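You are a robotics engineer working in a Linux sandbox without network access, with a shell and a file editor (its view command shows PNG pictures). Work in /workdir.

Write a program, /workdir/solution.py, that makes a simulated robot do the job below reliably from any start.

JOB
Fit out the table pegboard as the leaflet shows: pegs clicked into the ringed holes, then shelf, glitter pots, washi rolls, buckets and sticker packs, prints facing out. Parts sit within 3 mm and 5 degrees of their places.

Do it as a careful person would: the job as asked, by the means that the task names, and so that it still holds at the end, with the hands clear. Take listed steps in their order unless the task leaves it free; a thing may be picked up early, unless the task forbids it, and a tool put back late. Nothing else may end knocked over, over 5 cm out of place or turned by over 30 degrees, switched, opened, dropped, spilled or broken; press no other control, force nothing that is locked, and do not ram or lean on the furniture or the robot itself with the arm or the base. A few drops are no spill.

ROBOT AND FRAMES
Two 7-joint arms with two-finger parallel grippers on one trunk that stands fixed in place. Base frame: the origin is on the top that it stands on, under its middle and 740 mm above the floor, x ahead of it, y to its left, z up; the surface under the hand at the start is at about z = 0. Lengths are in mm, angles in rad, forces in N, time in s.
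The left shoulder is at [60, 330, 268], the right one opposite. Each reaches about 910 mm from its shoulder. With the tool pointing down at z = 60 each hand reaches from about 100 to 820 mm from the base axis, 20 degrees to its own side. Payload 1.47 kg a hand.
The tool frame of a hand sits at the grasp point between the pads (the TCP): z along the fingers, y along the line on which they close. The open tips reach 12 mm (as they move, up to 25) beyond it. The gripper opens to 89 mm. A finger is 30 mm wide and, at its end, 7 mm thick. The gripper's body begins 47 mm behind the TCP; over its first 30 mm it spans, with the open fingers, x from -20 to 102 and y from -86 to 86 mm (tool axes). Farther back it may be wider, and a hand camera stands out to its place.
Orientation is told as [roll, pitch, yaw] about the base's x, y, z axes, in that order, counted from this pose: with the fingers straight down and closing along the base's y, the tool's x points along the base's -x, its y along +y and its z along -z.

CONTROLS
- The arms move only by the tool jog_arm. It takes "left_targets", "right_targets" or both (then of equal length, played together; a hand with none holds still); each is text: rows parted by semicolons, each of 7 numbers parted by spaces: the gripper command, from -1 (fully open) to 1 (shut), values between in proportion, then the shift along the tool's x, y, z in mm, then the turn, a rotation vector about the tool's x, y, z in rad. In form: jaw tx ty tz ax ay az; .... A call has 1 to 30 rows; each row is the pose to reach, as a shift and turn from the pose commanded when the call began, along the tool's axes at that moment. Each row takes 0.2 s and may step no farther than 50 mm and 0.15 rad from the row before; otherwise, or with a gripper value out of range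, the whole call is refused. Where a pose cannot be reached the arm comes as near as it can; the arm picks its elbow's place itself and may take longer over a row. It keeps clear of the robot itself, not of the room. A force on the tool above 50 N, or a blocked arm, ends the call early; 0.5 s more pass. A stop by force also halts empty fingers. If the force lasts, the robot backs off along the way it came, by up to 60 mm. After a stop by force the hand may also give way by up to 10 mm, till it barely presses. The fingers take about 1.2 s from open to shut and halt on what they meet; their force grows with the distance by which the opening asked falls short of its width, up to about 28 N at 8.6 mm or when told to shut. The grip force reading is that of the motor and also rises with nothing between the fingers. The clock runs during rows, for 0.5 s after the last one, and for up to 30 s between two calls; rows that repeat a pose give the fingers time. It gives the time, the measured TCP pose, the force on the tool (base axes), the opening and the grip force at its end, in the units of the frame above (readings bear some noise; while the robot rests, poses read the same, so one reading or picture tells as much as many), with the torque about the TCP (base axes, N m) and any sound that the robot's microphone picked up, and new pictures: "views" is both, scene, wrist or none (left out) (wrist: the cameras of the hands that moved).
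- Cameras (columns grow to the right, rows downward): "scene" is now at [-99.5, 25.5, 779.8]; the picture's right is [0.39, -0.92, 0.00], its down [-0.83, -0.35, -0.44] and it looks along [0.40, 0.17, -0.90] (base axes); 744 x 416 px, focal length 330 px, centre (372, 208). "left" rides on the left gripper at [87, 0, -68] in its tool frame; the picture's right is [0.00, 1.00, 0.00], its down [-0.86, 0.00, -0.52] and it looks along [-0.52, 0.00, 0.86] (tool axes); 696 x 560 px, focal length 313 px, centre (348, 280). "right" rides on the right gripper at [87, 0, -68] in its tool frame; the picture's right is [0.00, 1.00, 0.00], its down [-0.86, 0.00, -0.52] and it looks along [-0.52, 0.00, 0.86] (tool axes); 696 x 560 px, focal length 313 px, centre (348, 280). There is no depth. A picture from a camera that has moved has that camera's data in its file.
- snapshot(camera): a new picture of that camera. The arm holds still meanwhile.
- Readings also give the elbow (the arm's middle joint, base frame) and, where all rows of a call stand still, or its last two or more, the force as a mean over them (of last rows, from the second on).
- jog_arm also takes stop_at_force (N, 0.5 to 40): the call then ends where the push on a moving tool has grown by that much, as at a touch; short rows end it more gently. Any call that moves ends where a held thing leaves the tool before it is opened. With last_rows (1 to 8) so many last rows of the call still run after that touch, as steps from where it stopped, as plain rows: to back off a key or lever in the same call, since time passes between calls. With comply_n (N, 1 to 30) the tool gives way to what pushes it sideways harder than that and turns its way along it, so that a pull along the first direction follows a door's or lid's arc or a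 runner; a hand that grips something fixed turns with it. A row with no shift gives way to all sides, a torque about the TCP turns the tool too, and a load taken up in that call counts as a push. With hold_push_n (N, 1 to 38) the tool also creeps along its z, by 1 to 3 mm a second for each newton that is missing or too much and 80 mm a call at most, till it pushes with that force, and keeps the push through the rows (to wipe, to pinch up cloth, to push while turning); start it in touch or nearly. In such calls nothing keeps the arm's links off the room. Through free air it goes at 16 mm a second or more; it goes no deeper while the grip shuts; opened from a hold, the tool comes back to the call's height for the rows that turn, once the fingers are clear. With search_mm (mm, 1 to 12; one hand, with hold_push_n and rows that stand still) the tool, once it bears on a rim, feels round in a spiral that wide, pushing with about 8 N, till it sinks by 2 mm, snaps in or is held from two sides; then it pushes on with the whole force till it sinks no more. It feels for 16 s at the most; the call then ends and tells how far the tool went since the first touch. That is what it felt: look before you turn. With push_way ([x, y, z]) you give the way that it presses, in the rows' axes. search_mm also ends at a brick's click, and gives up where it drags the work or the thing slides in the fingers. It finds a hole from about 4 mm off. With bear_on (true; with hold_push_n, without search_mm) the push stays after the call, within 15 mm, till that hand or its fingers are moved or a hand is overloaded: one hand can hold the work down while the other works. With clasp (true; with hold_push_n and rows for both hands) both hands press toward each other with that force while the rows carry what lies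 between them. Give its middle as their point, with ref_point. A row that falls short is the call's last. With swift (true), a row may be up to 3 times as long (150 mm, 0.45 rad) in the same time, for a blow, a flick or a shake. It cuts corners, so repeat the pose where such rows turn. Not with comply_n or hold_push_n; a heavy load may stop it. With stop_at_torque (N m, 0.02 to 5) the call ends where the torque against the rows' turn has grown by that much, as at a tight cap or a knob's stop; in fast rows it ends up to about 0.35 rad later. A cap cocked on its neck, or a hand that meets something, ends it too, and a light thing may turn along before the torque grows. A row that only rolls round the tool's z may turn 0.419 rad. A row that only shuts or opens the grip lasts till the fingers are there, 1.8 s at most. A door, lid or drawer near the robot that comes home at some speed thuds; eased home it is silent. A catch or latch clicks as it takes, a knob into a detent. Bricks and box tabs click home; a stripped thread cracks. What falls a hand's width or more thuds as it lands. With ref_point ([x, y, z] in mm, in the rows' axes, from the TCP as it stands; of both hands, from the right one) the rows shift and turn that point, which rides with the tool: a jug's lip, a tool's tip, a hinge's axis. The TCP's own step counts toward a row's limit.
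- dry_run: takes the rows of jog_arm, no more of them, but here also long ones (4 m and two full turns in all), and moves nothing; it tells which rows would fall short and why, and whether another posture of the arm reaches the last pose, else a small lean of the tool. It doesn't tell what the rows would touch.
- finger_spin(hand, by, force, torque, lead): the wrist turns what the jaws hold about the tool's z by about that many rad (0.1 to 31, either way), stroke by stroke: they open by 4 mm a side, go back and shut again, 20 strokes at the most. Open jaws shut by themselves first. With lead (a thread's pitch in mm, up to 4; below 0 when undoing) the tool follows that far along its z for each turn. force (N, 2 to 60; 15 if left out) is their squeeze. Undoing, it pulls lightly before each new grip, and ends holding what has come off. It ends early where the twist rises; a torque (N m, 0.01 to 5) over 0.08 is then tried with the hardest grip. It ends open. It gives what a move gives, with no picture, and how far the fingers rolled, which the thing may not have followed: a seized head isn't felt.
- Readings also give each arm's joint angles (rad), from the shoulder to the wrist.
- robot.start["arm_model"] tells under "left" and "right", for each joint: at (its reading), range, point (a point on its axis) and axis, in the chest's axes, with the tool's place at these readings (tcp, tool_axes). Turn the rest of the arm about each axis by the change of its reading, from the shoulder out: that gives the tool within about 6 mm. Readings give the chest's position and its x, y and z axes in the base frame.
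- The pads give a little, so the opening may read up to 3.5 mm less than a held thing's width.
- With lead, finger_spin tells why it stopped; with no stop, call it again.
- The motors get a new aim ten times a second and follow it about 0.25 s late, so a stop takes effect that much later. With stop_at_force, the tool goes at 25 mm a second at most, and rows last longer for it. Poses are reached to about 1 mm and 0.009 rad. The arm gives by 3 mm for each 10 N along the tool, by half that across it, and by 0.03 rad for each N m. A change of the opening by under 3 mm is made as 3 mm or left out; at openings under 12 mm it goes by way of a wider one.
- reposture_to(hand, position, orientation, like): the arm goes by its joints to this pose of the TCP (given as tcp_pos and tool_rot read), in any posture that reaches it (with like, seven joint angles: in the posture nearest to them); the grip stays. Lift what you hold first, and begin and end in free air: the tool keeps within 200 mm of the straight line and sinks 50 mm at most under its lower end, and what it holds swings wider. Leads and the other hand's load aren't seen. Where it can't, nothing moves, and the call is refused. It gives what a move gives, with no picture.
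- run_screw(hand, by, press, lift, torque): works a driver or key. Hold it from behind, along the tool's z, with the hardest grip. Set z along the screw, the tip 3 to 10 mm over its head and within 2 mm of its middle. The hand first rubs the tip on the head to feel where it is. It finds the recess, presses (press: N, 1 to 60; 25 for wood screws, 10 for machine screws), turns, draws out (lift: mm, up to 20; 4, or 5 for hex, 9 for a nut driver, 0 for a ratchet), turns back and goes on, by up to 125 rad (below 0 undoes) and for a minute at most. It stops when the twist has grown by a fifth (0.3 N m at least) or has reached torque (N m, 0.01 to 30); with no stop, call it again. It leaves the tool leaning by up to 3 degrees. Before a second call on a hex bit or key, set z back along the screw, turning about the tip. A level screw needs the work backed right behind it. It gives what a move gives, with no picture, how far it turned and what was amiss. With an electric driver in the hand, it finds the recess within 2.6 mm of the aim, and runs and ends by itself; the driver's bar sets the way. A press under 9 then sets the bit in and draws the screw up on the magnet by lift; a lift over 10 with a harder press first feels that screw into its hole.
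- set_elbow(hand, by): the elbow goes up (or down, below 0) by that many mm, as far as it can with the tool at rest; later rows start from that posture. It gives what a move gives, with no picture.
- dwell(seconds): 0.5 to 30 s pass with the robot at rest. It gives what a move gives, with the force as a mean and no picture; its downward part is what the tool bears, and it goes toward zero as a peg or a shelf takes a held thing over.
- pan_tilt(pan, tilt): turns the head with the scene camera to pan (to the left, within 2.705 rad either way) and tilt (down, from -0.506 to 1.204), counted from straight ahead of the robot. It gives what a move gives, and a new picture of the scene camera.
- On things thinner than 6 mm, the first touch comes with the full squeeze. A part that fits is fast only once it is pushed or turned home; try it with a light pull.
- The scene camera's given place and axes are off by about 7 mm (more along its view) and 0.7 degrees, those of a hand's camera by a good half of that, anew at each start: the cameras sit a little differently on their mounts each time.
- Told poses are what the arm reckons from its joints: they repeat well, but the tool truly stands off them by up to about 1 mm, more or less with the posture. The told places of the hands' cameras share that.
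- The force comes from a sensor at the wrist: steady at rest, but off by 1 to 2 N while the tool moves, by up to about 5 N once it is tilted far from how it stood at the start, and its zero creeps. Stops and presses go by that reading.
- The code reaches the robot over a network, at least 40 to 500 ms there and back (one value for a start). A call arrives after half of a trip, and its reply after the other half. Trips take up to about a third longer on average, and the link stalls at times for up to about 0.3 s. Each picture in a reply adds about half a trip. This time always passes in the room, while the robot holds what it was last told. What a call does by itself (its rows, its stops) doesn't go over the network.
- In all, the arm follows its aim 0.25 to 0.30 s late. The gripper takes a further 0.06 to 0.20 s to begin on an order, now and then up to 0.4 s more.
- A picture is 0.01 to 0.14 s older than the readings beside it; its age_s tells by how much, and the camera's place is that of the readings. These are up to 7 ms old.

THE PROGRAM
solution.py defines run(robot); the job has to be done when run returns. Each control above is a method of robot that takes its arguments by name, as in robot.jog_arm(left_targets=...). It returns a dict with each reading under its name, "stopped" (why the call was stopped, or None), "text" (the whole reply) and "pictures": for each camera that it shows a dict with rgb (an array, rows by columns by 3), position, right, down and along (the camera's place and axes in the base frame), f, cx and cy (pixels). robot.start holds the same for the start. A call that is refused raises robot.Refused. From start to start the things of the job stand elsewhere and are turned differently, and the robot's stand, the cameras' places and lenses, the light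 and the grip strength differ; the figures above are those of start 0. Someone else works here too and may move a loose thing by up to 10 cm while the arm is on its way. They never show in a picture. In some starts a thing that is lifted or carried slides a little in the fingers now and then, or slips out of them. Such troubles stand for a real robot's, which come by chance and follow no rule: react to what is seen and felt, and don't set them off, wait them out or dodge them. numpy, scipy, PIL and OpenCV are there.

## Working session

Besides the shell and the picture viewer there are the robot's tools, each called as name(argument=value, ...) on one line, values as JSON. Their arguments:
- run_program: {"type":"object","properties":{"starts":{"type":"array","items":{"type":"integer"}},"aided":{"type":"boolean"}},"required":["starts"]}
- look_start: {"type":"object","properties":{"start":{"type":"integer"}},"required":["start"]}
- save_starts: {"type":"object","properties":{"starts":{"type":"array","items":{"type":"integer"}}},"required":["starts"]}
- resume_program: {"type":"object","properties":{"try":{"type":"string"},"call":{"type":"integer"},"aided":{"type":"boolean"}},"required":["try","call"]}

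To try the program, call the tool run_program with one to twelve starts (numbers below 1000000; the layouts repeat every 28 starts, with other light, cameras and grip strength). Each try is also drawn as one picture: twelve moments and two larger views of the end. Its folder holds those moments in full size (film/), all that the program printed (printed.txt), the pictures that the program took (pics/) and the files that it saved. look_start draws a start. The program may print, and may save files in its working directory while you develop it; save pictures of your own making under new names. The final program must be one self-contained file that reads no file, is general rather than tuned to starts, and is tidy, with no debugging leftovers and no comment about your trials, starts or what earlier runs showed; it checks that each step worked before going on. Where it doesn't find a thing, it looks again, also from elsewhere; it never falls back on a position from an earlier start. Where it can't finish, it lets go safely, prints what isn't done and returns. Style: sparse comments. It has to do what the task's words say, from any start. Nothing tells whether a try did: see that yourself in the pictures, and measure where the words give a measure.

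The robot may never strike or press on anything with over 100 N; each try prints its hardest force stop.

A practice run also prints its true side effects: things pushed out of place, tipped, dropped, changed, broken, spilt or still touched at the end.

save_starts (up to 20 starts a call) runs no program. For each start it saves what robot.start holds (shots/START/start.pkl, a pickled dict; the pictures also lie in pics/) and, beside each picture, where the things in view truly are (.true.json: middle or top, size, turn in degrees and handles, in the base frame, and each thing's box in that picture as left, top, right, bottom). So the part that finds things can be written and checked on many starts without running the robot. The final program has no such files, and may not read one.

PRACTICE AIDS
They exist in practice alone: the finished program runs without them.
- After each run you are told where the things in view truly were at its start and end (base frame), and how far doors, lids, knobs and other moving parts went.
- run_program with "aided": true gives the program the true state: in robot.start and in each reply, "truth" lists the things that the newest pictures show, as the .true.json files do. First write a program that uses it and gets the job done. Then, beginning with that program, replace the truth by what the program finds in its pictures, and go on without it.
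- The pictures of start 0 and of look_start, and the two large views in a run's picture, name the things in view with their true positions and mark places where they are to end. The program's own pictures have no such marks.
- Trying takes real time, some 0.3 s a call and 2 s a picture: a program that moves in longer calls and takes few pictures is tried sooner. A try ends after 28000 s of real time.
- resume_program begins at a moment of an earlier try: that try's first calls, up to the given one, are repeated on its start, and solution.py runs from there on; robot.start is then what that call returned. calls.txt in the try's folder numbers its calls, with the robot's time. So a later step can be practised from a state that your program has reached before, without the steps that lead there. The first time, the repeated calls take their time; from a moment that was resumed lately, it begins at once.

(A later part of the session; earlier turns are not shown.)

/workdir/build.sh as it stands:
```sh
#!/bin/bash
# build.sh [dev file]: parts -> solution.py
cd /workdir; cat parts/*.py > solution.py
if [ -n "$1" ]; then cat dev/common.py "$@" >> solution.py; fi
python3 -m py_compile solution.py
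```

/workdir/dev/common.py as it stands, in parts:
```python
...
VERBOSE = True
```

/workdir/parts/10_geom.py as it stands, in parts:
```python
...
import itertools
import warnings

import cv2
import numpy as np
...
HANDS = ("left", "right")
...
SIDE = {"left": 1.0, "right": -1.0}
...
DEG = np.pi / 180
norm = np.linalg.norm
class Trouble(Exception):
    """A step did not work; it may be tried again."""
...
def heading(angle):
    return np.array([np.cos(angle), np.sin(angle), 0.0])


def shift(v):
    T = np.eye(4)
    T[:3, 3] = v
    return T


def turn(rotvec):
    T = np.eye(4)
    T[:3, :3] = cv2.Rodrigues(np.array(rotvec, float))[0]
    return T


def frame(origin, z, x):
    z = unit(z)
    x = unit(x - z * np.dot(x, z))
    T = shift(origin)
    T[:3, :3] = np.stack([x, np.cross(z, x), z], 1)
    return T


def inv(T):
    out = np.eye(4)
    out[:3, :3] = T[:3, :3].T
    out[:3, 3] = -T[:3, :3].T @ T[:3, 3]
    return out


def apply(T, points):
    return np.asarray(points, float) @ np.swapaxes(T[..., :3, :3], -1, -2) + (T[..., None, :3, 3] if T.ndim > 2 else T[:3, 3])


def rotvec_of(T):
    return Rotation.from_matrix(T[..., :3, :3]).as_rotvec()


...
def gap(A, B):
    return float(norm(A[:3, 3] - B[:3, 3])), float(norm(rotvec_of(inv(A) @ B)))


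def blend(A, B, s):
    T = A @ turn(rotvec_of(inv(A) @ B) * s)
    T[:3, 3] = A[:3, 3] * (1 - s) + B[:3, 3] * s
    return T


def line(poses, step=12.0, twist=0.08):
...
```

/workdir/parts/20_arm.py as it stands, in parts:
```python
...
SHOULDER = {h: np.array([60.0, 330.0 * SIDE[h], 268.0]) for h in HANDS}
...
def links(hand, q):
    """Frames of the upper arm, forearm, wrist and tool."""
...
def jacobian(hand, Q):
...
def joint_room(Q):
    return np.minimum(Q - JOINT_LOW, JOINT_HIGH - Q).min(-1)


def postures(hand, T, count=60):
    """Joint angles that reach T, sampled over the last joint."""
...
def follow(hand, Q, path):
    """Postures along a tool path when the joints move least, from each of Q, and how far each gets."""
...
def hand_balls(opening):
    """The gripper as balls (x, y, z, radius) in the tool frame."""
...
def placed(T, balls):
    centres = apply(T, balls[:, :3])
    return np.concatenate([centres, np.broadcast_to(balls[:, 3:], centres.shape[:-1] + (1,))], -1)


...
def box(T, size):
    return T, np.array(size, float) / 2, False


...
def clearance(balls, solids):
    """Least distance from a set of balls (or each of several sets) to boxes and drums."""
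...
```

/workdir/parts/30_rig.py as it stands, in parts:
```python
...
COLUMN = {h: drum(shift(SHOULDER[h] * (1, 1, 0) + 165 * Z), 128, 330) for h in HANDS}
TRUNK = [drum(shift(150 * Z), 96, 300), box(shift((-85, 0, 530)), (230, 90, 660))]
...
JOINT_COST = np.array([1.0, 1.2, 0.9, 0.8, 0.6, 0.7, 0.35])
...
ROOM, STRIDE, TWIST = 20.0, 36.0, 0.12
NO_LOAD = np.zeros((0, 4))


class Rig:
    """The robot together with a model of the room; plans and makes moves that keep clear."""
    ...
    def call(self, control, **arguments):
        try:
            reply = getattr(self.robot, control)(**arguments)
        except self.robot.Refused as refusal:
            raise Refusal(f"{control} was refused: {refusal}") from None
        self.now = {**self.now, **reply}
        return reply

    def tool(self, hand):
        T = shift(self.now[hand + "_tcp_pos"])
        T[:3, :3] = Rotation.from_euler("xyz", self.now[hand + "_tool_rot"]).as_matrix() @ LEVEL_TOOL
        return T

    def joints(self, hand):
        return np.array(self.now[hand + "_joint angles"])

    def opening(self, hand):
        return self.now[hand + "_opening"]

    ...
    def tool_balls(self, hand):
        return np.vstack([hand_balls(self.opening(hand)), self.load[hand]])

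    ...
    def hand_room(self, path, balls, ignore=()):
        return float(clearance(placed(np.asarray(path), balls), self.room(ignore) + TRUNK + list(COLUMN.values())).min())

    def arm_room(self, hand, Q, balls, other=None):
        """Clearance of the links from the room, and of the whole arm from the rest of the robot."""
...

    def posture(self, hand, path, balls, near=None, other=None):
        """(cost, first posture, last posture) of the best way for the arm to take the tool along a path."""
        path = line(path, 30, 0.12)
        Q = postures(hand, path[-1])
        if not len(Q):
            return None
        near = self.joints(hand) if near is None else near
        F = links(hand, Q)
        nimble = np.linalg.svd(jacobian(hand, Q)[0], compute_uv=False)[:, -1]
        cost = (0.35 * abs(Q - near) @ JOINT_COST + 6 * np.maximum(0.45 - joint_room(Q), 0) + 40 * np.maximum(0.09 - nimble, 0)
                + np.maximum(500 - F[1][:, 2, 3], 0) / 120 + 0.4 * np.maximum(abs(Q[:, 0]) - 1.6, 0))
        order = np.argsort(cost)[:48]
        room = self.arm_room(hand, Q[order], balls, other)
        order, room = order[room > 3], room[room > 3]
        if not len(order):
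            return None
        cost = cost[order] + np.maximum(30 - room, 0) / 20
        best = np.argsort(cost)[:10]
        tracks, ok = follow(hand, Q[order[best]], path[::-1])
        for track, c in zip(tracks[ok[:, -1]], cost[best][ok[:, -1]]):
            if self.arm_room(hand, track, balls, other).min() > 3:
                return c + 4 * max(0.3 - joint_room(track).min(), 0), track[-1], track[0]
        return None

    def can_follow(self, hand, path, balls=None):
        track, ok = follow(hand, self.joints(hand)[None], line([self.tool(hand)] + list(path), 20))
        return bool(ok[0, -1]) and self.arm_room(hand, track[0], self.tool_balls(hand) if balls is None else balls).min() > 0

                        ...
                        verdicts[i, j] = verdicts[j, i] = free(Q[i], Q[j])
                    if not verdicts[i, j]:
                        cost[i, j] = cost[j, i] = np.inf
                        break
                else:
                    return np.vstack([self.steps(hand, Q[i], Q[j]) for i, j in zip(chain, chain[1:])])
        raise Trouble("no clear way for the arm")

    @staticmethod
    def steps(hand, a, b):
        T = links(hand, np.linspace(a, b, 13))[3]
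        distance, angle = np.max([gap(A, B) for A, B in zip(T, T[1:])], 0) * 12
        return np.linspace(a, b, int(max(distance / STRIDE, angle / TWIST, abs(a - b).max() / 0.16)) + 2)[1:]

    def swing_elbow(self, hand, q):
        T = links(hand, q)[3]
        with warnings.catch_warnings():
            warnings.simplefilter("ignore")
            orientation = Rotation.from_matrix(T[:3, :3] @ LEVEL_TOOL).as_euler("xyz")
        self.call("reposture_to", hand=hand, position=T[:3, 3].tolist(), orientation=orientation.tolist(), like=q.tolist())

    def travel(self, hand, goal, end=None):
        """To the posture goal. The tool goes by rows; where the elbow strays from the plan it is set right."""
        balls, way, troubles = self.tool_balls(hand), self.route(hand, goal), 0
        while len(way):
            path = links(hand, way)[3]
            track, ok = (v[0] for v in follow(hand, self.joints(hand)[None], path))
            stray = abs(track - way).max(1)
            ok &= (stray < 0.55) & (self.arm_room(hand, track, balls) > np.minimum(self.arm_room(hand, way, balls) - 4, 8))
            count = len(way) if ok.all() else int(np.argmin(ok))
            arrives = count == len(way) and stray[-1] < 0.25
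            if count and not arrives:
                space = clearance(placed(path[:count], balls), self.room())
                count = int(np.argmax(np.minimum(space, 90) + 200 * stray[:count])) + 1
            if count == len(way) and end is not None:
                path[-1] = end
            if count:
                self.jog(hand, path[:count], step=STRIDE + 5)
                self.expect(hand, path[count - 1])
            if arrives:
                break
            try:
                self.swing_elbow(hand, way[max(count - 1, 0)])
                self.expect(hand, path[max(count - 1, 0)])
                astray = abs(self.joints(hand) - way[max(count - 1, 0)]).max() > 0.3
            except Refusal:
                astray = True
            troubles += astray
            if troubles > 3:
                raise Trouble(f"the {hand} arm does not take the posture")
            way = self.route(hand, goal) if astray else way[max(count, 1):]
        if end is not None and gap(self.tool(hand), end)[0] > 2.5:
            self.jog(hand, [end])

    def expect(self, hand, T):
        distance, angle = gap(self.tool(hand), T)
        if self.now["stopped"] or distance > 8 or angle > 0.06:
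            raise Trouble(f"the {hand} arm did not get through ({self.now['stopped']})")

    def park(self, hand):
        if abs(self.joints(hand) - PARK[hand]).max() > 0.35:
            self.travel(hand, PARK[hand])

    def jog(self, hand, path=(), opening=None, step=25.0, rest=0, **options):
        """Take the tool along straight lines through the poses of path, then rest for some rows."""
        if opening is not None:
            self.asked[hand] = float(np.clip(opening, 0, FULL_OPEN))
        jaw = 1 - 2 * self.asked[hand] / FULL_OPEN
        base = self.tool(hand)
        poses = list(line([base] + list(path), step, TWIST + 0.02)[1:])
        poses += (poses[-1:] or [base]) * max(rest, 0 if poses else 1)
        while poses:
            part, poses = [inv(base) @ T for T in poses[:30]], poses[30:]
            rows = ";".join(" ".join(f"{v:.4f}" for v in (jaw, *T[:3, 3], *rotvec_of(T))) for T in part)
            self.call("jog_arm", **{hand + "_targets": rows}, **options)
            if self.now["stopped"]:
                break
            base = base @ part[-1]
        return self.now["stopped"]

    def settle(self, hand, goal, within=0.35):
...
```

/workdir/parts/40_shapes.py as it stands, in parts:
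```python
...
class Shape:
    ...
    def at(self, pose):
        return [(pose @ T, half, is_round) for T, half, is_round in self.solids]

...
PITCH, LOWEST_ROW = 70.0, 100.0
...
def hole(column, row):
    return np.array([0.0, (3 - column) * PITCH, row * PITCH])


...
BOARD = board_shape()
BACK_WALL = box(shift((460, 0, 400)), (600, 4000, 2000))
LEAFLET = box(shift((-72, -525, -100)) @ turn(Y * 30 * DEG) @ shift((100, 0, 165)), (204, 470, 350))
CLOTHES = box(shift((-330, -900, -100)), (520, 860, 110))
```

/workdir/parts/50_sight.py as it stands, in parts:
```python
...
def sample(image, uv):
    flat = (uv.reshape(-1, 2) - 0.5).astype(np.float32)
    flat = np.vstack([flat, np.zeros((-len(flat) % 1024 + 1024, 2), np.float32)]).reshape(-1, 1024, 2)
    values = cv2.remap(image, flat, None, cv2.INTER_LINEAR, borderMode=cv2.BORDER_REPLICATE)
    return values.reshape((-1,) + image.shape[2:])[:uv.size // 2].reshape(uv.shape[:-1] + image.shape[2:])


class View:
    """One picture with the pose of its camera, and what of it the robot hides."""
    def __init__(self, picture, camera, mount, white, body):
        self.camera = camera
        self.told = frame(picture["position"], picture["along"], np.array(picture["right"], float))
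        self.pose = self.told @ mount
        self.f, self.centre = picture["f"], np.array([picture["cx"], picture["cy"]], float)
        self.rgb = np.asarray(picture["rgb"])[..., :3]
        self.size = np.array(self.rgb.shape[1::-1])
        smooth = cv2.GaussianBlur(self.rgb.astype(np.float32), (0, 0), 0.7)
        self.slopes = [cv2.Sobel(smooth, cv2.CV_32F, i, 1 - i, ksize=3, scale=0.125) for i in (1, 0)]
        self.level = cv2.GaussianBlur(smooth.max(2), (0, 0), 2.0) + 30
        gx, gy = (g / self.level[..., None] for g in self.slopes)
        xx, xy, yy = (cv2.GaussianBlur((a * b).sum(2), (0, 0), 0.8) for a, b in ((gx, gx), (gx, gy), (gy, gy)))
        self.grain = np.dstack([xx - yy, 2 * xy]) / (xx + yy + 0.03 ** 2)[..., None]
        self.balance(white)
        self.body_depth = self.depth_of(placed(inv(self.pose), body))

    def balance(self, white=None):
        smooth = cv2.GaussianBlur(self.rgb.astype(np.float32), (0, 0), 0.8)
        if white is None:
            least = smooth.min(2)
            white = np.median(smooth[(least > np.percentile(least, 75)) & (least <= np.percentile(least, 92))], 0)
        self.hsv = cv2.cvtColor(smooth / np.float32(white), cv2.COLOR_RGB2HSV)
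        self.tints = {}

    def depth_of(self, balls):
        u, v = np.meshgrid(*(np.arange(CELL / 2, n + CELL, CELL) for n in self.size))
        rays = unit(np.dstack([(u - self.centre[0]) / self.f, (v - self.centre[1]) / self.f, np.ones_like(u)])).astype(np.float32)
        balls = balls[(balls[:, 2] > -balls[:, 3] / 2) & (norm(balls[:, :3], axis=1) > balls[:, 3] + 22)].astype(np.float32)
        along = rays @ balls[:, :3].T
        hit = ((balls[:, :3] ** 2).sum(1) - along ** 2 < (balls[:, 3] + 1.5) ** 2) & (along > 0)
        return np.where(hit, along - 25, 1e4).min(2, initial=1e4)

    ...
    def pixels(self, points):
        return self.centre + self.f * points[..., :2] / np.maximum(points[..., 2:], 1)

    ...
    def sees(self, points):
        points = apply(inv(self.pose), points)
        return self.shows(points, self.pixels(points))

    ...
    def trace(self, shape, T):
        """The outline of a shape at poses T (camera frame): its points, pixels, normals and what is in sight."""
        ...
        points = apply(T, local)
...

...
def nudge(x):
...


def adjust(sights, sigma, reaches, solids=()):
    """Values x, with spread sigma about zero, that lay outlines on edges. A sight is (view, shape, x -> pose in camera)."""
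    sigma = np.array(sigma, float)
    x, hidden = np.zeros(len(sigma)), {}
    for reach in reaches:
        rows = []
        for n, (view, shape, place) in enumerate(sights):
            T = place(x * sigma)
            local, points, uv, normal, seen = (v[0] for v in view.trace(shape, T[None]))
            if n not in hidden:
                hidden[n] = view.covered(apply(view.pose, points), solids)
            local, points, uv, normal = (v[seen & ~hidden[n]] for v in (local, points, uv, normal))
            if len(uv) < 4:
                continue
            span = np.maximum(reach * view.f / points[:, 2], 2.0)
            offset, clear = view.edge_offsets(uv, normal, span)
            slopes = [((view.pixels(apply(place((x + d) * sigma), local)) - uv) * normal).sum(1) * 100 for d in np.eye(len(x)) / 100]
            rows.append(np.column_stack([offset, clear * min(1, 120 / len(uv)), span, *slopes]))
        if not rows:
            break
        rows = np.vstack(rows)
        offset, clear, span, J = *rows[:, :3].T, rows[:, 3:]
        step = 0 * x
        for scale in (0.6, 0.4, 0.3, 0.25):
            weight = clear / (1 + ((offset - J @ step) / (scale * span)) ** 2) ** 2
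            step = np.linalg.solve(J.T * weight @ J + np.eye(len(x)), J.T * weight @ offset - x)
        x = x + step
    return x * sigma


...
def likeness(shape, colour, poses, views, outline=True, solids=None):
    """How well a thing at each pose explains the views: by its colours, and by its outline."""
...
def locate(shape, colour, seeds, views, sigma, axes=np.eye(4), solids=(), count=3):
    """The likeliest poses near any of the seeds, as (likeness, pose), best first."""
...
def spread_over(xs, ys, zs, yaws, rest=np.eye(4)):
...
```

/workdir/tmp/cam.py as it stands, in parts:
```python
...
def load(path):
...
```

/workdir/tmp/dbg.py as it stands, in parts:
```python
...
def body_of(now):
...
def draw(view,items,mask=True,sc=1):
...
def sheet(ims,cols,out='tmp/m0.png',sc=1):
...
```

View /workdir/tmp/m0.png

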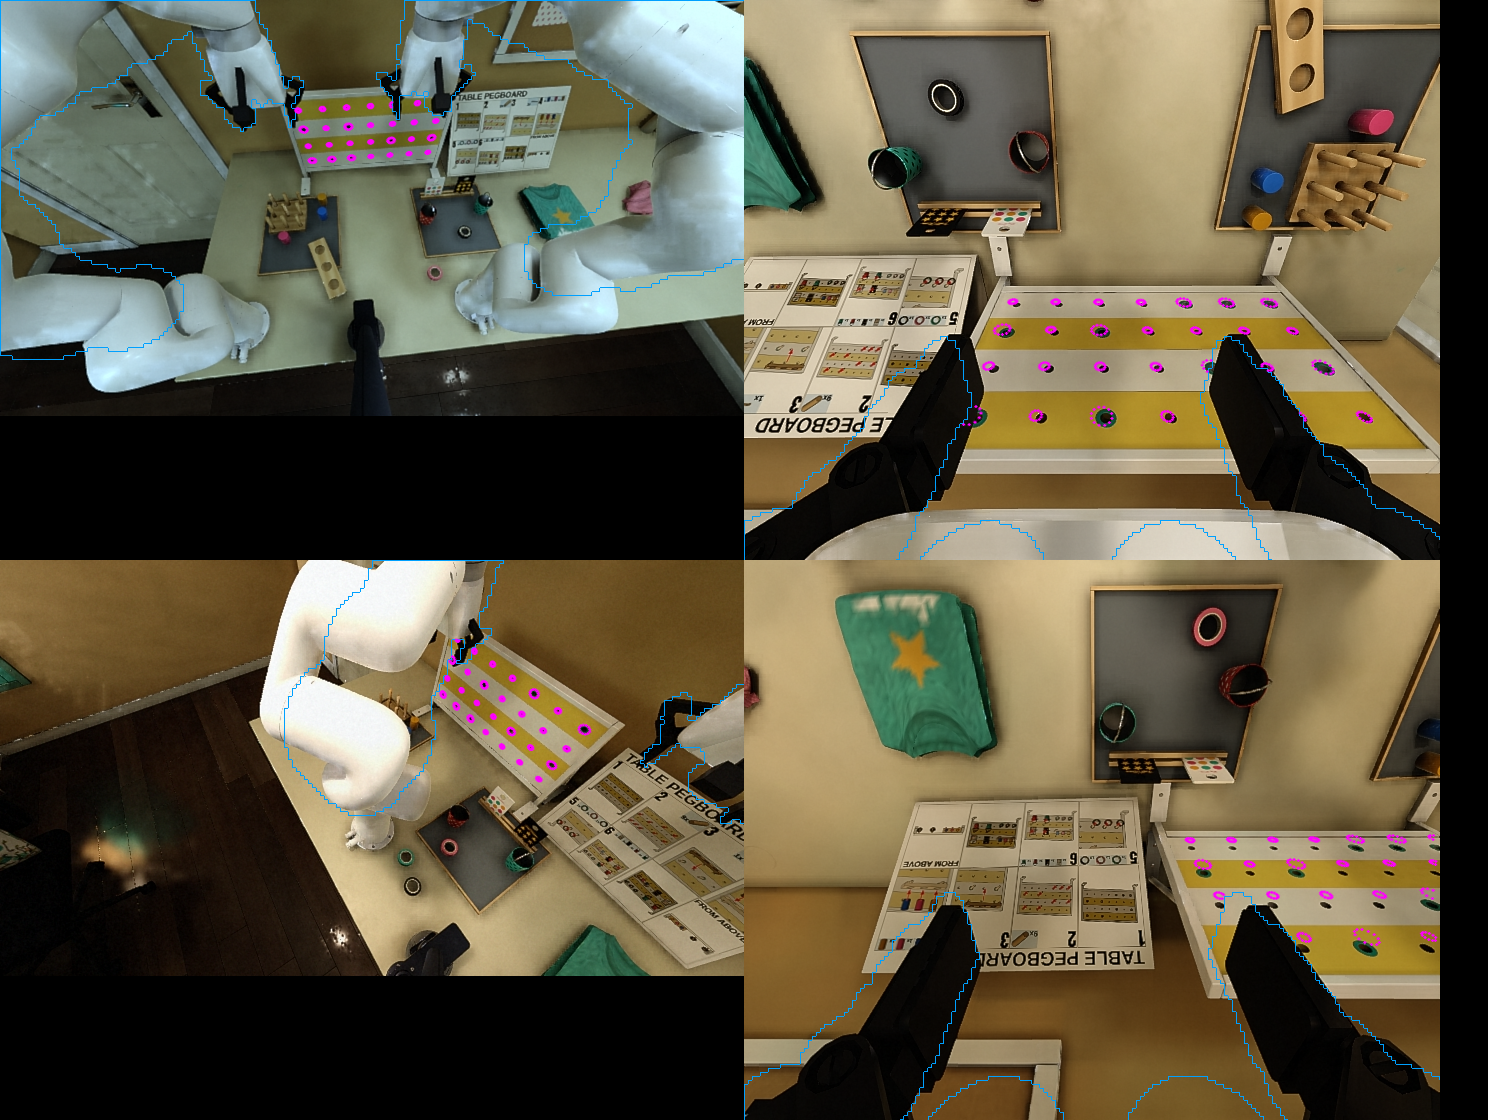

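```bash
cd /workdir && python3 - <<'E'
s=open('parts/50_sight.py').read()
s=s.replace("        self.body_depth = self.depth_of(placed(inv(self.pose), body))\n","""        self.body_depth = self.depth_of(placed(inv(self.pose), body))
        if camera in HANDS:
            self.body_depth[int(0.89 * len(self.body_depth)):] = 0
""")
open('parts/50_sight.py','w').write(s)
s=open('parts/30_rig.py').read()
a=s.index("    def posture(");b=s.index("    def can_follow")
s=s[:a]+'''    @staticmethod
    def strain(hand, Q, near):
        """How awkward each posture is, and how far from the posture near."""
        J = jacobian(hand, Q)[0]
        nimble = np.sqrt(np.maximum(np.linalg.eigvalsh(J @ np.swapaxes(J, 1, 2))[:, 0], 0))
        elbow = links(hand, Q)[1][:, 2, 3]
        return (0.35 * abs(Q - near) @ JOINT_COST + 6 * np.maximum(0.45 - joint_room(Q), 0) + 30 * np.maximum(0.08 - nimble, 0)
                + np.maximum(480 - elbow, 0) / 120 + 0.6 * np.maximum(abs(Q[:, [0, 2, 4]]) - 1.7, 0).sum(1))

    def posture(self, hand, path, balls, near, other=None):
        """(cost, first posture, last posture) of the best way for the arm to take the tool along a path."""
        path = line(path, 30, 0.12)
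        Q = postures(hand, path[-1])
        if not len(Q):
            return None
        cost = self.strain(hand, Q, near)
        order = np.argsort(cost)[:40]
        room = self.arm_room(hand, Q[order], balls, other)
        order, room = order[room > 5], room[room > 5]
        if not len(order):
            return None
        cost = cost[order] + np.maximum(30 - room, 0) / 20
        best = np.argsort(cost)[:8]
        tracks, ok = follow(hand, Q[order[best]], path[::-1])
        for track, c in zip(tracks[ok[:, -1]], cost[best][ok[:, -1]]):
            if self.arm_room(hand, track, balls, other).min() > 5:
                return c + 6 * max(0.3 - joint_room(track).min(), 0), track[-1], track[0]
        return None

    def choose(self, hand, paths, costs, balls, margin, ignore=(), near=None, other=None, tries=5):
        """The best of several tool paths: clear of the room and easy on the arm."""
        paths, near = np.asarray(paths), self.joints(hand) if near is None else near
        reach = norm(paths[:, -1, :3, 3] - 247 * paths[:, -1, :3, 2] - SHOULDER[hand], axis=1)
        index = np.flatnonzero((reach < 730) & (reach > 140))
        if not len(index):
            return None
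        room = clearance(placed(paths[index], balls), self.room(ignore) + TRUNK + list(COLUMN.values())).min(1)
        costs = (np.zeros(len(paths)) + costs)[index] + np.maximum(margin + 10 - room, 0) / 8
        index, costs = index[room > margin], costs[room > margin]
        ranked = []
        for n in np.argsort(costs + np.maximum(reach[index] - 520, 0) / 100)[:70]:
            Q = postures(hand, paths[index[n], -1], 30)
            if len(Q):
                ranked.append((costs[n] + self.strain(hand, Q, near).min(), n))
        best, failures = None, 0
        for estimate, n in sorted(ranked):
            if failures > tries or best and estimate > best.cost - 0.15:
                break
            path = paths[index[n]]
            found = self.posture(hand, path, balls, near, other)
            if found is None or self.hand_room(line(path), balls, ignore) < margin:
                failures += 1
            elif best is None or costs[n] + found[0] < best.cost:
                best = Move(costs[n] + found[0], hand, index[n], path, *found[1:])
        return best

'''+s[b:]
s=s.replace("NO_LOAD = np.zeros((0, 4))\n","NO_LOAD = np.zeros((0, 4))\nMove = namedtuple(\"Move\", \"cost hand index path first last\")\n")
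# ease out at the end of quick moves
s=s.replace('''        poses += (poses[-1:] or [base])''','''        if poses and step > 20:
            poses.insert(-1, blend(([base] + poses)[-2], poses[-1], 0.75))
        poses += (poses[-1:] or [base])''')
s=s.replace('''        distance, angle = gap(self.tool(hand), T)
        if self.now["stopped"] or distance > 8''','''        if not self.now["stopped"] and gap(self.tool(hand), T)[0] > 4:
            self.jog(hand, [T], step=15, rest=1)
        distance, angle = gap(self.tool(hand), T)
        if self.now["stopped"] or distance > 6''')
s=s.replace('''        if end is not None and gap(self.tool(hand), end)[0] > 2.5:
            self.jog(hand, [end])
''','')
open('parts/30_rig.py','w').write(s)
s=open('parts/10_geom.py').read()
s=s.replace("import warnings\n","import warnings\nfrom collections import namedtuple\n")
open('parts/10_geom.py','w').write(s)
E
cat > parts/60_eyes.py <<'E'
# ---------------------------------------------------------------- looking

SIGHT_TILT = turn(-X * 12 * DEG)
BOARD_SPREAD = np.array([8, 8, 4, 0.002, 0.002, 0.05])


def towards(azimuth, elevation):
    return heading(azimuth * DEG) * np.cos(elevation * DEG) + Z * np.sin(elevation * DEG)


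class Eyes:
    """Takes pictures, and knows the board and how the hands' cameras truly sit."""

    def __init__(self, rig):
        self.rig = rig
        self.mount = dict.fromkeys(("scene", *HANDS), np.eye(4))
        self.white = dict.fromkeys(("scene", *HANDS))
        self.told = {}
        for hand in HANDS:
            picture = rig.now["pictures"][hand]
            self.told[hand] = inv(rig.tool(hand)) @ frame(picture["position"], picture["along"], np.array(picture["right"], float))
        self.board = None

    def view(self, camera, picture=None):
        picture = picture or self.rig.call("snapshot", camera=camera)["pictures"][camera]
        body = np.vstack([self.rig.body(hand, balls=hand_balls(self.rig.opening(hand))) for hand in HANDS])
        return View(picture, camera, self.mount[camera], self.white[camera], body)

    def aim(self, hand, target, eyes, costs=0.0, rolls=range(0, 360, 45)):
        """The easiest move that shows the target to the hand's camera from one of the given places."""
        paths, prices = [], []
        for eye, cost in zip(eyes, np.zeros(len(eyes)) + costs):
            upright = frame(eye, target - eye, np.cross(target - eye, Z + 0.01 * X)) @ turn(Z * np.pi * 0)
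            for roll in rolls:
                paths.append([upright @ turn(Z * roll * DEG) @ SIGHT_TILT @ inv(self.told[hand])])
                prices.append(cost)
        return self.rig.choose(hand, paths, np.array(prices), self.rig.tool_balls(hand), 25)

    def look(self, move):
        if move is None:
            raise Trouble("no place to look from")
        self.rig.travel(move.hand, move.first, move.path[0])
        self.rig.settle(move.hand, move.path[0], 2.0)
        return self.view(move.hand)

    def put_board(self, pose):
        self.board = pose
        self.rig.solids["board"] = BOARD.at(pose)
        self.rig.solids["surroundings"] = [(pose @ T, half, False) for T, half, _ in (BACK_WALL, LEAFLET, CLOTHES)]

    def find_board(self):
        seeds = spread_over(np.arange(440, 700, 8), np.arange(-400, 600, 8), [LOWEST_ROW], np.array([-8, 0, 8]) * DEG)
        picture = self.rig.now["pictures"]["scene"]
        for pan in (0.0, 0.4, -0.4, None):
            likely, pose = locate(BOARD, None, seeds, [self.view("scene", picture)], BOARD_SPREAD, count=1)[0]
            if likely > 0.33:
                pose[2, 3] = LOWEST_ROW
                return self.put_board(pose)
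            if pan is None:
                raise Trouble("the pegboard was not found")
            picture = self.rig.call("pan_tilt", pan=pan, tilt=1.0)["pictures"]["scene"]

    def board_views(self, hand):
        """Three pictures of the board from unlike poses, each with the board's pose in it."""
        target = apply(self.board, hole(3, 1.4))
        target[1] += np.clip(SHOULDER[hand][1] - target[1], -90, 90)
        found = []
        for azimuth, elevation, rolls in ((215, 25, (-70, -90)), (180, 40, (0, 180)), (145, 25, (70, 90)), (180, 25, (0, 45, -45)), (180, 55, (0, 180))):
            options = list(itertools.product((0, 15, -15, 30, -30, 50, -50), (0, 15, 30), (260, 330, 420)))
            eyes = [target + towards(azimuth + a, elevation + e) * d for a, e, d in options]
            costs = [abs(a) / 15 + e / 20 + (d - 260) / 100 for a, e, d in options]
            try:
                view = self.look(self.aim(hand, target, eyes, costs, rolls))
            except Trouble:
                continue
            seeds = self.board @ spread_over(np.arange(-28, 29, 4), np.arange(-28, 29, 4), (-6, 0, 6), [0])
            likely, pose = locate(BOARD, None, seeds, [view], (4, 4, 4, 0.01, 0.01, 0.02), count=1)[0]
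            if likely > 0.4:
                found.append((view, pose))
            if len(found) == 3:
                break
        if len(found) < 2:
            raise Trouble(f"the {hand} camera does not see the pegboard")
        return found

    def calibrate(self, found):
        """Fits the board's pose and the cameras' mounts to all pictures of its holes."""
        start = shift(np.median([pose[:3, 3] for _, pose in found], 0) * (1, 1, 0) + LOWEST_ROW * Z)
        start = start @ turn(Z * np.median([rotvec_of(pose)[2] for _, pose in found]))
        views = [view for view, _ in found]

        def mount(x, hand):
            return nudge(x[6:12] if hand == "left" else x[12:])

        sigma = np.r_[8, 8, 0.7, 0.001, 0.001, 0.02, np.tile([4, 4, 4, 0.01, 0.01, 0.01], 2)]
        sights = [(view, BOARD, lambda x, view=view: inv(view.told @ mount(x, view.camera)) @ start @ nudge(x[:6])) for view in views]
        x = adjust(sights, sigma, (2, 1.5, 1, 0.8, 0.8), guesses=[inv(view.pose) @ pose for view, pose in found])
        self.put_board(start @ nudge(x[:6]))
        for view in views:
            self.mount[view.camera] = mount(x, view.camera)
            view.pose = view.told @ self.mount[view.camera]
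        spots = apply(self.board, BOARD.patches["white"][:, :3])
        for hand in {view.camera for view in views}:
            shades = [sample(v.rgb, v.pixels(apply(inv(v.pose), spots[v.sees(spots)]))) for v in views if v.camera == hand]
            self.white[hand] = np.median(np.vstack(shades), 0)
        for view in views:
            view.balance(self.white[view.camera])
        return views



E
python3 - <<'E'
s=open('/workdir/parts/50_sight.py').read()
s=s.replace("def adjust(sights, sigma, reaches, solids=()):","def adjust(sights, sigma, reaches, solids=(), guesses=()):")
s=s.replace('''    """Values x, with spread sigma about zero, that lay outlines on edges. A sight is (view, shape, x -> pose in camera)."""''','''    """Values x, spread by sigma about zero, that lay outlines on edges.

    A sight is (view, shape, x -> pose in the camera); guesses are poses at which to seek the first edges.
    """''')
s=s.replace('''            local, points, uv, normal, seen = (v[0] for v in view.trace(shape, T[None]))
''','''            local, points, uv, normal, seen = (v[0] for v in view.trace(shape, (guesses[n] if guesses else T)[None]))
''')
s=s.replace('''            slopes = [((view.pixels(apply(place((x + d) * sigma), local)) - uv) * normal).sum(1) * 100 for d in np.eye(len(x)) / 100]
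            rows.append(np.column_stack([offset, clear * min(1, 120 / len(uv)), span, *slopes]))
''','''            here = view.pixels(apply(T, local))
            slopes = [((view.pixels(apply(place((x + d) * sigma), local)) - here) * normal).sum(1) * 100 for d in np.eye(len(x)) / 100]
            rows.append(np.column_stack([offset + ((uv - here) * normal).sum(1), clear * min(1, 120 / len(uv)), span, *slopes]))
''')
s=s.replace('''        for scale in (0.6, 0.4, 0.3, 0.25):''','''        for scale in (100, 1, 0.5) if guesses else (0.6, 0.4, 0.3, 0.25):''')
s=s.replace('''        x = x + step
''','''        x, guesses = x + step, ()
''')
open('/workdir/parts/50_sight.py','w').write(s)
s=open('/workdir/parts/60_eyes.py').read()
s=s.replace(" @ turn(Z * np.pi * 0)","")
open('/workdir/parts/60_eyes.py','w').write(s)
E
cat >> dev/common.py <<'E'
SHOTS=[]
_view=Eyes.view
def _kept(self,camera,picture=None):
    v=_view(self,camera,picture); r=self.rig
    v.n=len(SHOTS)
    SHOTS.append(dict(camera=camera,told=v.told,f=v.f,centre=v.centre,jpg=cv2.imencode('.png',v.rgb)[1],now={k:x for k,x in r.now.items() if k not in('pictures','truth','text')},truth=getattr(r,'truths',None),call=getattr(r,'calls',0),tag=TAG[0]))
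    return v
TAG=['']
Eyes.view=_kept
def dump(eyes,**more): _pickle.dump(dict(shots=SHOTS,mount=eyes.mount,white=eyes.white,board=eyes.board,told=eyes.told,**more),open('shots.pkl','wb'))
E
cat >> tmp/dbg.py <<'E'
def load_run(d):
    D=pickle.load(open(d+'/shots.pkl','rb'))
    def view(i):
        s=D['shots'][i];T=s['told']
        p=dict(position=T[:3,3],along=T[:3,2],right=T[:3,0],f=s['f'],cx=s['centre'][0],cy=s['centre'][1],rgb=cv2.imdecode(s['jpg'],1))
        return View(p,s['camera'],D['mount'][s['camera']],D['white'][s['camera']],body_of(s['now']))
    D['view']=view;return D
E
cat > dev/e4.py <<'E'
def run(robot):
    global VERBOSE; VERBOSE=False
    rig=Rig(robot); eyes=Eyes(rig)
    eyes.find_board()
    rig.solids['unknown']=[box(shift((400,0,0)),(500,3000,210))]
    b=eyes.board[:3,3]; found=[]
    def T(): return rig.now['time']
    try:
        for h in HANDS: rig.park(h)
        print('parked',T())
        for h in HANDS:
            TAG[0]='board'; found+=eyes.board_views(h); print(h,len(found),T())
            s=SIDE[h]; TAG[0]='table'
            for t in ((b[0]-210,b[1]+s*300,20),(b[0]-400,b[1]+s*330,10),(b[0]-390,b[1]+s*150,10)):
                t=np.array(t,float)
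                es=[t+towards(a,e)*330 for e in (85,70,55) for a in range(0,360,60)]
                try: eyes.look(eyes.aim(h,t,es,[(85-e)/30 for e in (85,70,55) for a in range(0,360,60)]))
                except Trouble as e: print(e)
            print(T()); rig.park(h)
        eyes.calibrate(found)
        print(eyes.board[:3,3],rotvec_of(eyes.board)/DEG,[(eyes.mount[h][:3,3],rotvec_of(eyes.mount[h])/DEG) for h in HANDS],eyes.white)
        print([round(float(np.sqrt(likeness(BOARD,None,eyes.board[None],[v]).prod())),2) for v,_ in found])
    finally: dump(eyes)
E
./build.sh dev/e4.py
```

```text
(no output)
```

run_program(starts=[2,19], aided=true)

```text
start 2: the program ran to its end; ended at 164 s after 70 calls; force stops 0; side effects: none; picture: runs/012_start2/film.png
truly, at the start (base frame, mm): pot shelf middle [202.0, 104.0, 15.0], turned 20.0 degrees; gold glitter pot middle [450.0, 115.0, 28.0], turned 90.0 degrees; pink glitter pot middle [310.0, 237.0, 28.0], turned 2.0 degrees; blue glitter pot middle [390.0, 114.0, 28.0], turned 90.0 degrees; black dotted washi roll middle [280.0, -360.0, 14.0], turned -146.0 degrees; pink dotted washi roll middle [153.0, -228.0, 8.0], turned -68.0 degrees; teal mini bucket middle [366.0, -443.0, 54.0], turned 167.0 degrees; red mini bucket middle [345.0, -242.0, 54.0], turned 26.0 degrees; star sticker pack middle [445.0, -395.0, 53.0], turned -90.0 degrees; dot sticker pack middle [445.0, -285.0, 53.0], turned -90.0 degrees; beech peg middle [354.0, 279.0, 49.0], turned 90.0 degrees; beech peg middle [355.0, 234.0, 49.0], turned 90.0 degrees; beech peg middle [355.0, 189.0, 49.0], turned 90.0 degrees; beech peg middle [399.0, 280.0, 49.0], turned 90.0 degrees; beech peg middle [400.0, 235.0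, 49.0], turned 90.0 degrees; beech peg middle [400.0, 190.0, 49.0], turned 90.0 degrees
truly, at the end (base frame, mm): pot shelf middle [202.0, 104.0, 15.0], turned 20.0 degrees; gold glitter pot middle [450.0, 115.0, 28.0], turned 90.0 degrees; pink glitter pot middle [310.0, 237.0, 28.0], turned 2.0 degrees; blue glitter pot middle [390.0, 114.0, 28.0], turned 90.0 degrees; black dotted washi roll middle [280.0, -360.0, 14.0], turned -146.0 degrees; pink dotted washi roll middle [153.0, -228.0, 8.0], turned -68.0 degrees; teal dotted washi roll middle [143.0, -441.0, 8.0], turned 96.0 degrees; teal mini bucket middle [366.0, -443.0, 54.0], turned 167.0 degrees; red mini bucket middle [345.0, -242.0, 54.0], turned 26.0 degrees; star sticker pack middle [445.0, -395.0, 53.0], turned -90.0 degrees; dot sticker pack middle [445.0, -285.0, 53.0], turned -90.0 degrees; beech peg middle [354.0, 279.0, 49.0], turned 90.0 degrees; beech peg middle [355.0, 234.0, 49.0], turned 90.0 degrees; beech peg middle [355.0, 189.0, 49.0], turned 90.0 degrees; beech peg middle [399.0, 280.0, 49.0], turned 90.0 degrees; beech peg middle [400.0, 235.0, 49.0], turned 90.0 degrees
parked 26.1
left 3 69.7
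85.3
right 6 132.5
149.7
[576.98 -70.06 100.21] [ 0.03 -0.02  0.06] [(array([ 0.13, -2.95, -5.04]), array([ 0.27,  0.09, -0.09])), (array([-2.9 , -0.07, -3.41]), array([-0.16, -0.1 ,  0.31]))] {'scene': None, 'left': array([165., 146., 117.]), 'right': array([170., 158., 134.])}
[0.88, 0.9, 0.86, 0.65, 0.82, 0.87]

start 19: the program ran to its end; ended at 139 s after 70 calls; force stops 0; side effects: none; picture: runs/012_start19/film.png
truly, at the start (base frame, mm): pot shelf middle [143.0, 607.0, 15.0], turned 56.0 degrees; gold glitter pot middle [401.0, 583.0, 28.0], turned 43.0 degrees; pink glitter pot middle [288.0, 576.0, 28.0], turned -17.0 degrees; blue glitter pot middle [347.0, 557.0, 28.0], turned 93.0 degrees; black dotted washi roll middle [62.0, 140.0, 8.0], turned 99.0 degrees; pink dotted washi roll middle [209.0, 166.0, 14.0], turned -99.0 degrees; teal dotted washi roll middle [92.0, 210.0, 8.0], turned 86.0 degrees; teal mini bucket middle [329.0, 38.0, 54.0], turned 165.0 degrees; red mini bucket middle [279.0, 219.0, 54.0], turned -72.0 degrees; star sticker pack middle [401.0, 75.0, 53.0], turned -90.0 degrees; dot sticker pack middle [401.0, 185.0, 53.0], turned -90.0 degrees; beech peg middle [302.0, 720.0, 49.0], turned 93.0 degrees; beech peg middle [304.0, 675.0, 49.0], turned 93.0 degrees; beech peg middle [307.0, 630.0, 49.0], turned 93.0 degrees; beech peg middle [347.0, 722.0, 49.0], turned 93.0 degrees; beech peg middle [349.0, 678.0, 49.0], turned 93.0 degrees
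truly, at the end (base frame, mm): pot shelf middle [143.0, 607.0, 15.0], turned 56.0 degrees; gold glitter pot middle [401.0, 583.0, 28.0], turned 43.0 degrees; pink glitter pot middle [288.0, 576.0, 28.0], turned -17.0 degrees; blue glitter pot middle [347.0, 557.0, 28.0], turned 93.0 degrees; black dotted washi roll middle [62.0, 140.0, 8.0], turned 99.0 degrees; pink dotted washi roll middle [209.0, 166.0, 14.0], turned -99.0 degrees; teal dotted washi roll middle [92.0, 210.0, 8.0], turned 86.0 degrees; teal mini bucket middle [329.0, 38.0, 54.0], turned 165.0 degrees; red mini bucket middle [279.0, 219.0, 54.0], turned -72.0 degrees; star sticker pack middle [401.0, 75.0, 53.0], turned -90.0 degrees; dot sticker pack middle [401.0, 185.0, 53.0], turned -90.0 degrees; beech peg middle [302.0, 720.0, 49.0], turned 93.0 degrees; beech peg middle [304.0, 675.0, 49.0], turned 93.0 degrees; beech peg middle [307.0, 630.0, 49.0], turned 93.0 degrees; beech peg middle [347.0, 722.0, 49.0], turned 93.0 degrees; beech peg middle [349.0, 678.0, 49.0], turned 93.0 degrees
parked 20.5
left 3 50.0
60.9
   !! reposture_to was refused: it found no way there; nothing moved
   !! reposture_to was refused: it found no way there; nothing moved
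   !! reposture_to was refused: it found no way there; nothing moved
right 6 114.8
the right arm did not get through (None)
the right arm did not get through (None)
128.6
[525.77 380.07 100.24] [-0.01 -0.02  0.1 ] [(array([ 2.87,  3.34, -1.29]), array([ 0.08,  0.22, -0.13])), (array([-3.  , -0.51,  4.23]), array([-0.05, -0.18, -0.07]))] {'scene': None, 'left': array([168.5, 148. , 114. ]), 'right': array([170., 155., 123.])}
[0.88, 0.91, 0.86, 0.87, 0.89, 0.86]
```

```bash
cd /workdir && cat > tmp/t.py <<'E'
from dbg import *
ims=[]
for d in ('runs/012_start2','runs/012_start19'):
    D=load_run(d)
    for i,s in enumerate(D['shots']):
        if s['camera']=='scene': continue
        print(i,s['camera'][0],s['call'],s['now']['time'],np.array(s['now'][s['camera']+'_joint angles']),s['now'][s['camera']+'_tcp_pos'])
        if '2'==d[-1]: ims.append(draw(D['view'](i),[(BOARD,D['board'])]))
sheet(ims,4,sc=.68)
E
PYTHONPATH=tmp python3 tmp/t.py; sed -n 36,70p runs/012_start19/calls.txt | tr '\n' ';'
```

```text
36 78.9 s jog_arm;37 79.9 s jog_arm;38 81.0 s jog_arm;39 82.0 s jog_arm;40 82.1 s snapshot;41 86.6 s jog_arm;42 86.7 s snapshot;43 90.6 s jog_arm;44 92.0 s reposture_to;45 95.9 s jog_arm;46 97.3 s reposture_to;47 101.9 s jog_arm;48 102.9 s jog_arm;49 103.7 s jog_arm;50 106.9 s jog_arm;51 110.2 s jog_arm;52 111.3 s reposture_to;53 112.3 s jog_arm;54 113.8 s jog_arm;55 114.8 s jog_arm;56 114.9 s snapshot;57 118.2 s jog_arm;58 119.7 s reposture_to;59 119.8 s snapshot;60 124.3 s jog_arm;61 125.2 s jog_arm;62 126.0 s jog_arm;63 127.8 s jog_arm;64 128.6 s jog_arm;65 132.6 s jog_arm;66 134.1 s reposture_to;67 138.6 s jog_arm;Traceback (most recent call last):
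  File "/workdir/tmp/t.py", line 1, in <module>
    from dbg import *
  File "/workdir/tmp/dbg.py", line 2, in <module>
    from solution import *
  File "/workdir/solution.py", line 6, in <module>
    import cv2
ModuleNotFoundError: No module named 'cv2'
```

View /workdir/tmp/m0.png

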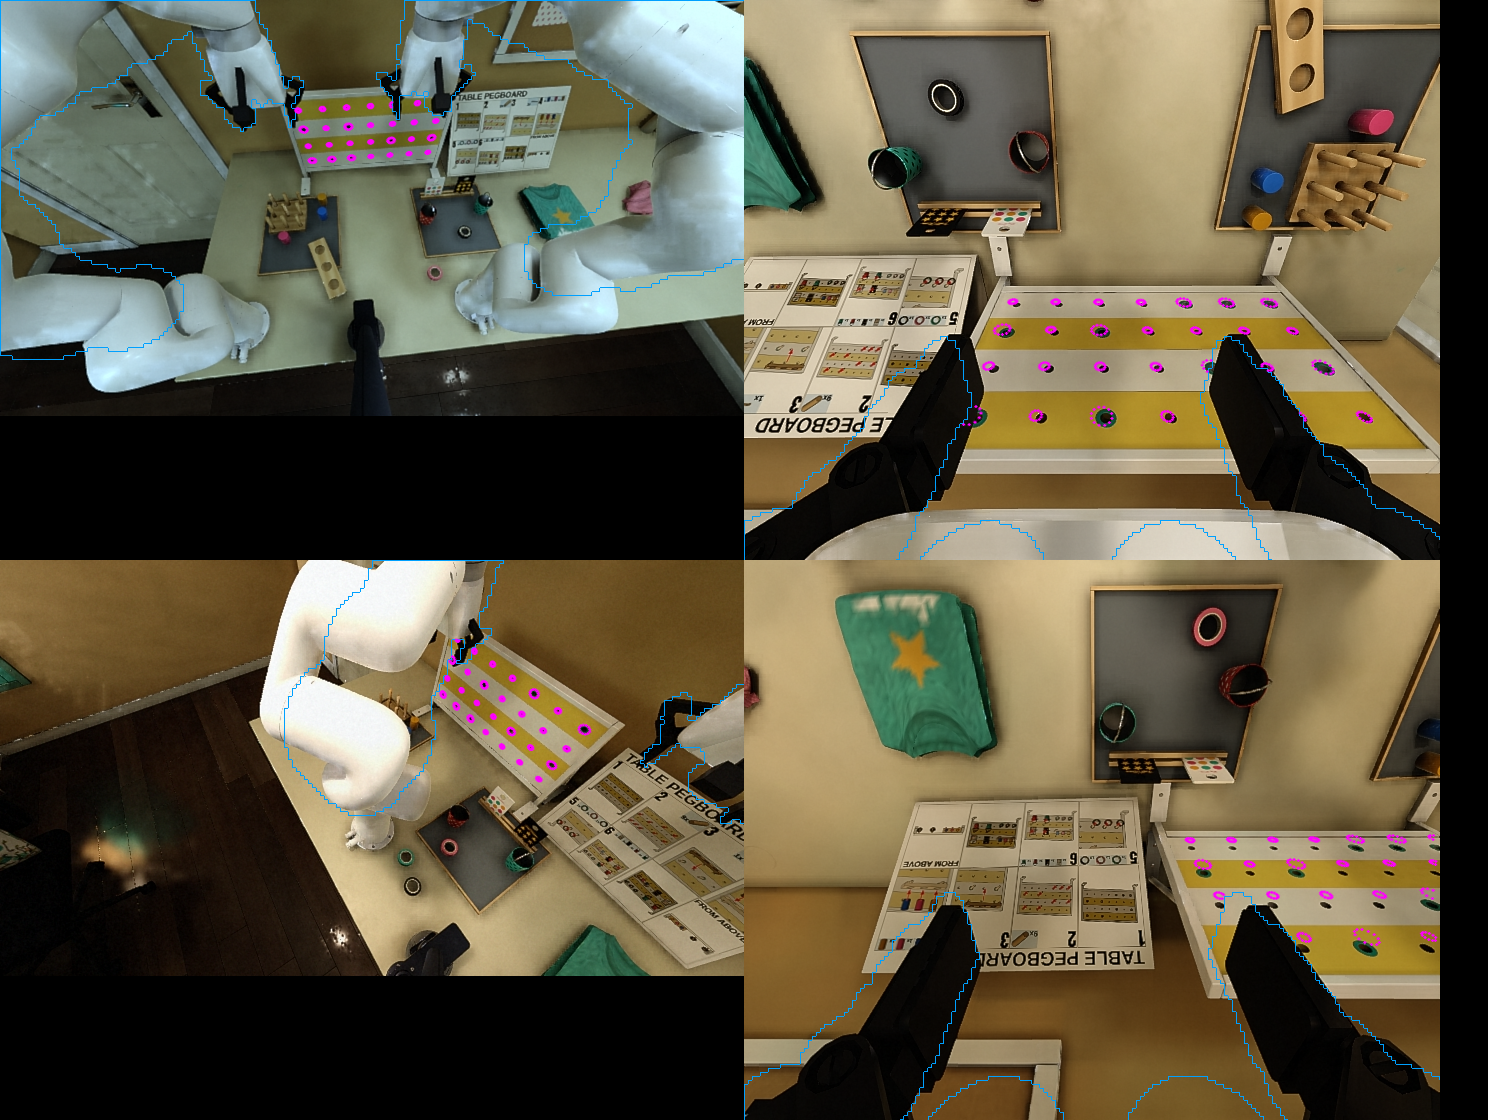

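```bash
cd /workdir && python3 tmp/t.py
```

```text
1 l 12 38.6 [ 0.6   0.78  0.96  1.43 -1.51  2.08 -2.63] [450.5, -89.4, 268.2]
2 l 19 50.4 [ 0.16 -0.18  0.56  2.02 -0.32  0.89 -2.27] [482.6, 18.0, 351.5]
3 l 26 69.7 [-0.24 -0.41  0.35  2.64  1.74  0.88  2.75] [482.8, 154.1, 269.2]
4 l 29 77.7 [-0.16 -0.57  0.75  2.36  0.04  1.31  2.05] [342.3, 169.3, 256.0]
5 l 32 81.4 [-0.07 -0.84  0.75  2.49  0.25  1.68  2.37] [206.2, 186.2, 241.9]
6 l 35 85.3 [-0.18 -0.57  1.03  2.19  0.41  1.58  2.56] [213.7, 41.8, 249.4]
7 r 42 103.2 [-1.39 -0.59  0.62  2.6   1.38  1.73  2.67] [429.5, -334.4, 296.7]
8 r 48 112.6 [-0.78 -0.83  0.83  2.3   0.84  1.01  2.6 ] [486.0, -187.2, 351.5]
9 r 55 132.5 [ 0.34  0.66  0.98  1.6  -1.36  2.09 -2.52] [482.7, -26.0, 269.8]
10 r 59 140.4 [-1.38  0.79  1.71  1.83 -0.59  1.86 -2.64] [443.0, -373.0, 251.5]
11 r 61 143.0 [-1.71  0.88  1.83  2.18 -0.53  1.97 -2.62] [309.5, -403.5, 212.5]
12 r 66 149.7 [-1.67  0.87  2.26  2.43 -0.3   1.66 -2.22] [263.3, -223.1, 241.6]
1 l 14 34.0 [ 0.06 -0.16  0.85  2.35 -0.96  1.48 -2.61] [419.9, 194.1, 268.7]
2 l 20 42.6 [ 0.69 -0.96 -0.47  2.53 -0.62  1.04 -2.65] [420.0, 330.6, 351.9]
3 l 25 50.0 [ 0.69 -1.08 -1.24  2.41  0.    0.99 -2.38] [425.5, 456.6, 289.8]
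4 l 28 55.1 [ 0.17 -0.79 -1.18  2.2  -0.42  1.22 -1.41] [240.6, 698.8, 256.9]
5 l 30 57.5 [-0.21 -0.9  -1.15  2.21 -0.54  1.37 -1.46] [64.8, 714.8, 251.1]
6 l 32 60.9 [ 0.1  -0.96 -1.01  2.29 -0.54  1.78 -2.13] [139.5, 590.4, 246.9]
7 r 40 82.0 [ 0.6   0.18  0.31  2.42 -0.07 -0.61 -1.44] [418.0, 156.9, 269.3]
8 r 42 86.6 [ 0.98  0.55  0.26  1.11 -0.6   1.2  -2.08] [421.9, 267.7, 350.8]
9 r 56 114.8 [ 1.11  1.03  0.91  0.71 -1.66  1.79  2.99] [369.4, 314.5, 305.3]
10 r 59 119.7 [ 0.72  0.49  0.81  1.46 -0.6   1.69  2.52] [255.3, 147.3, 252.5]
```

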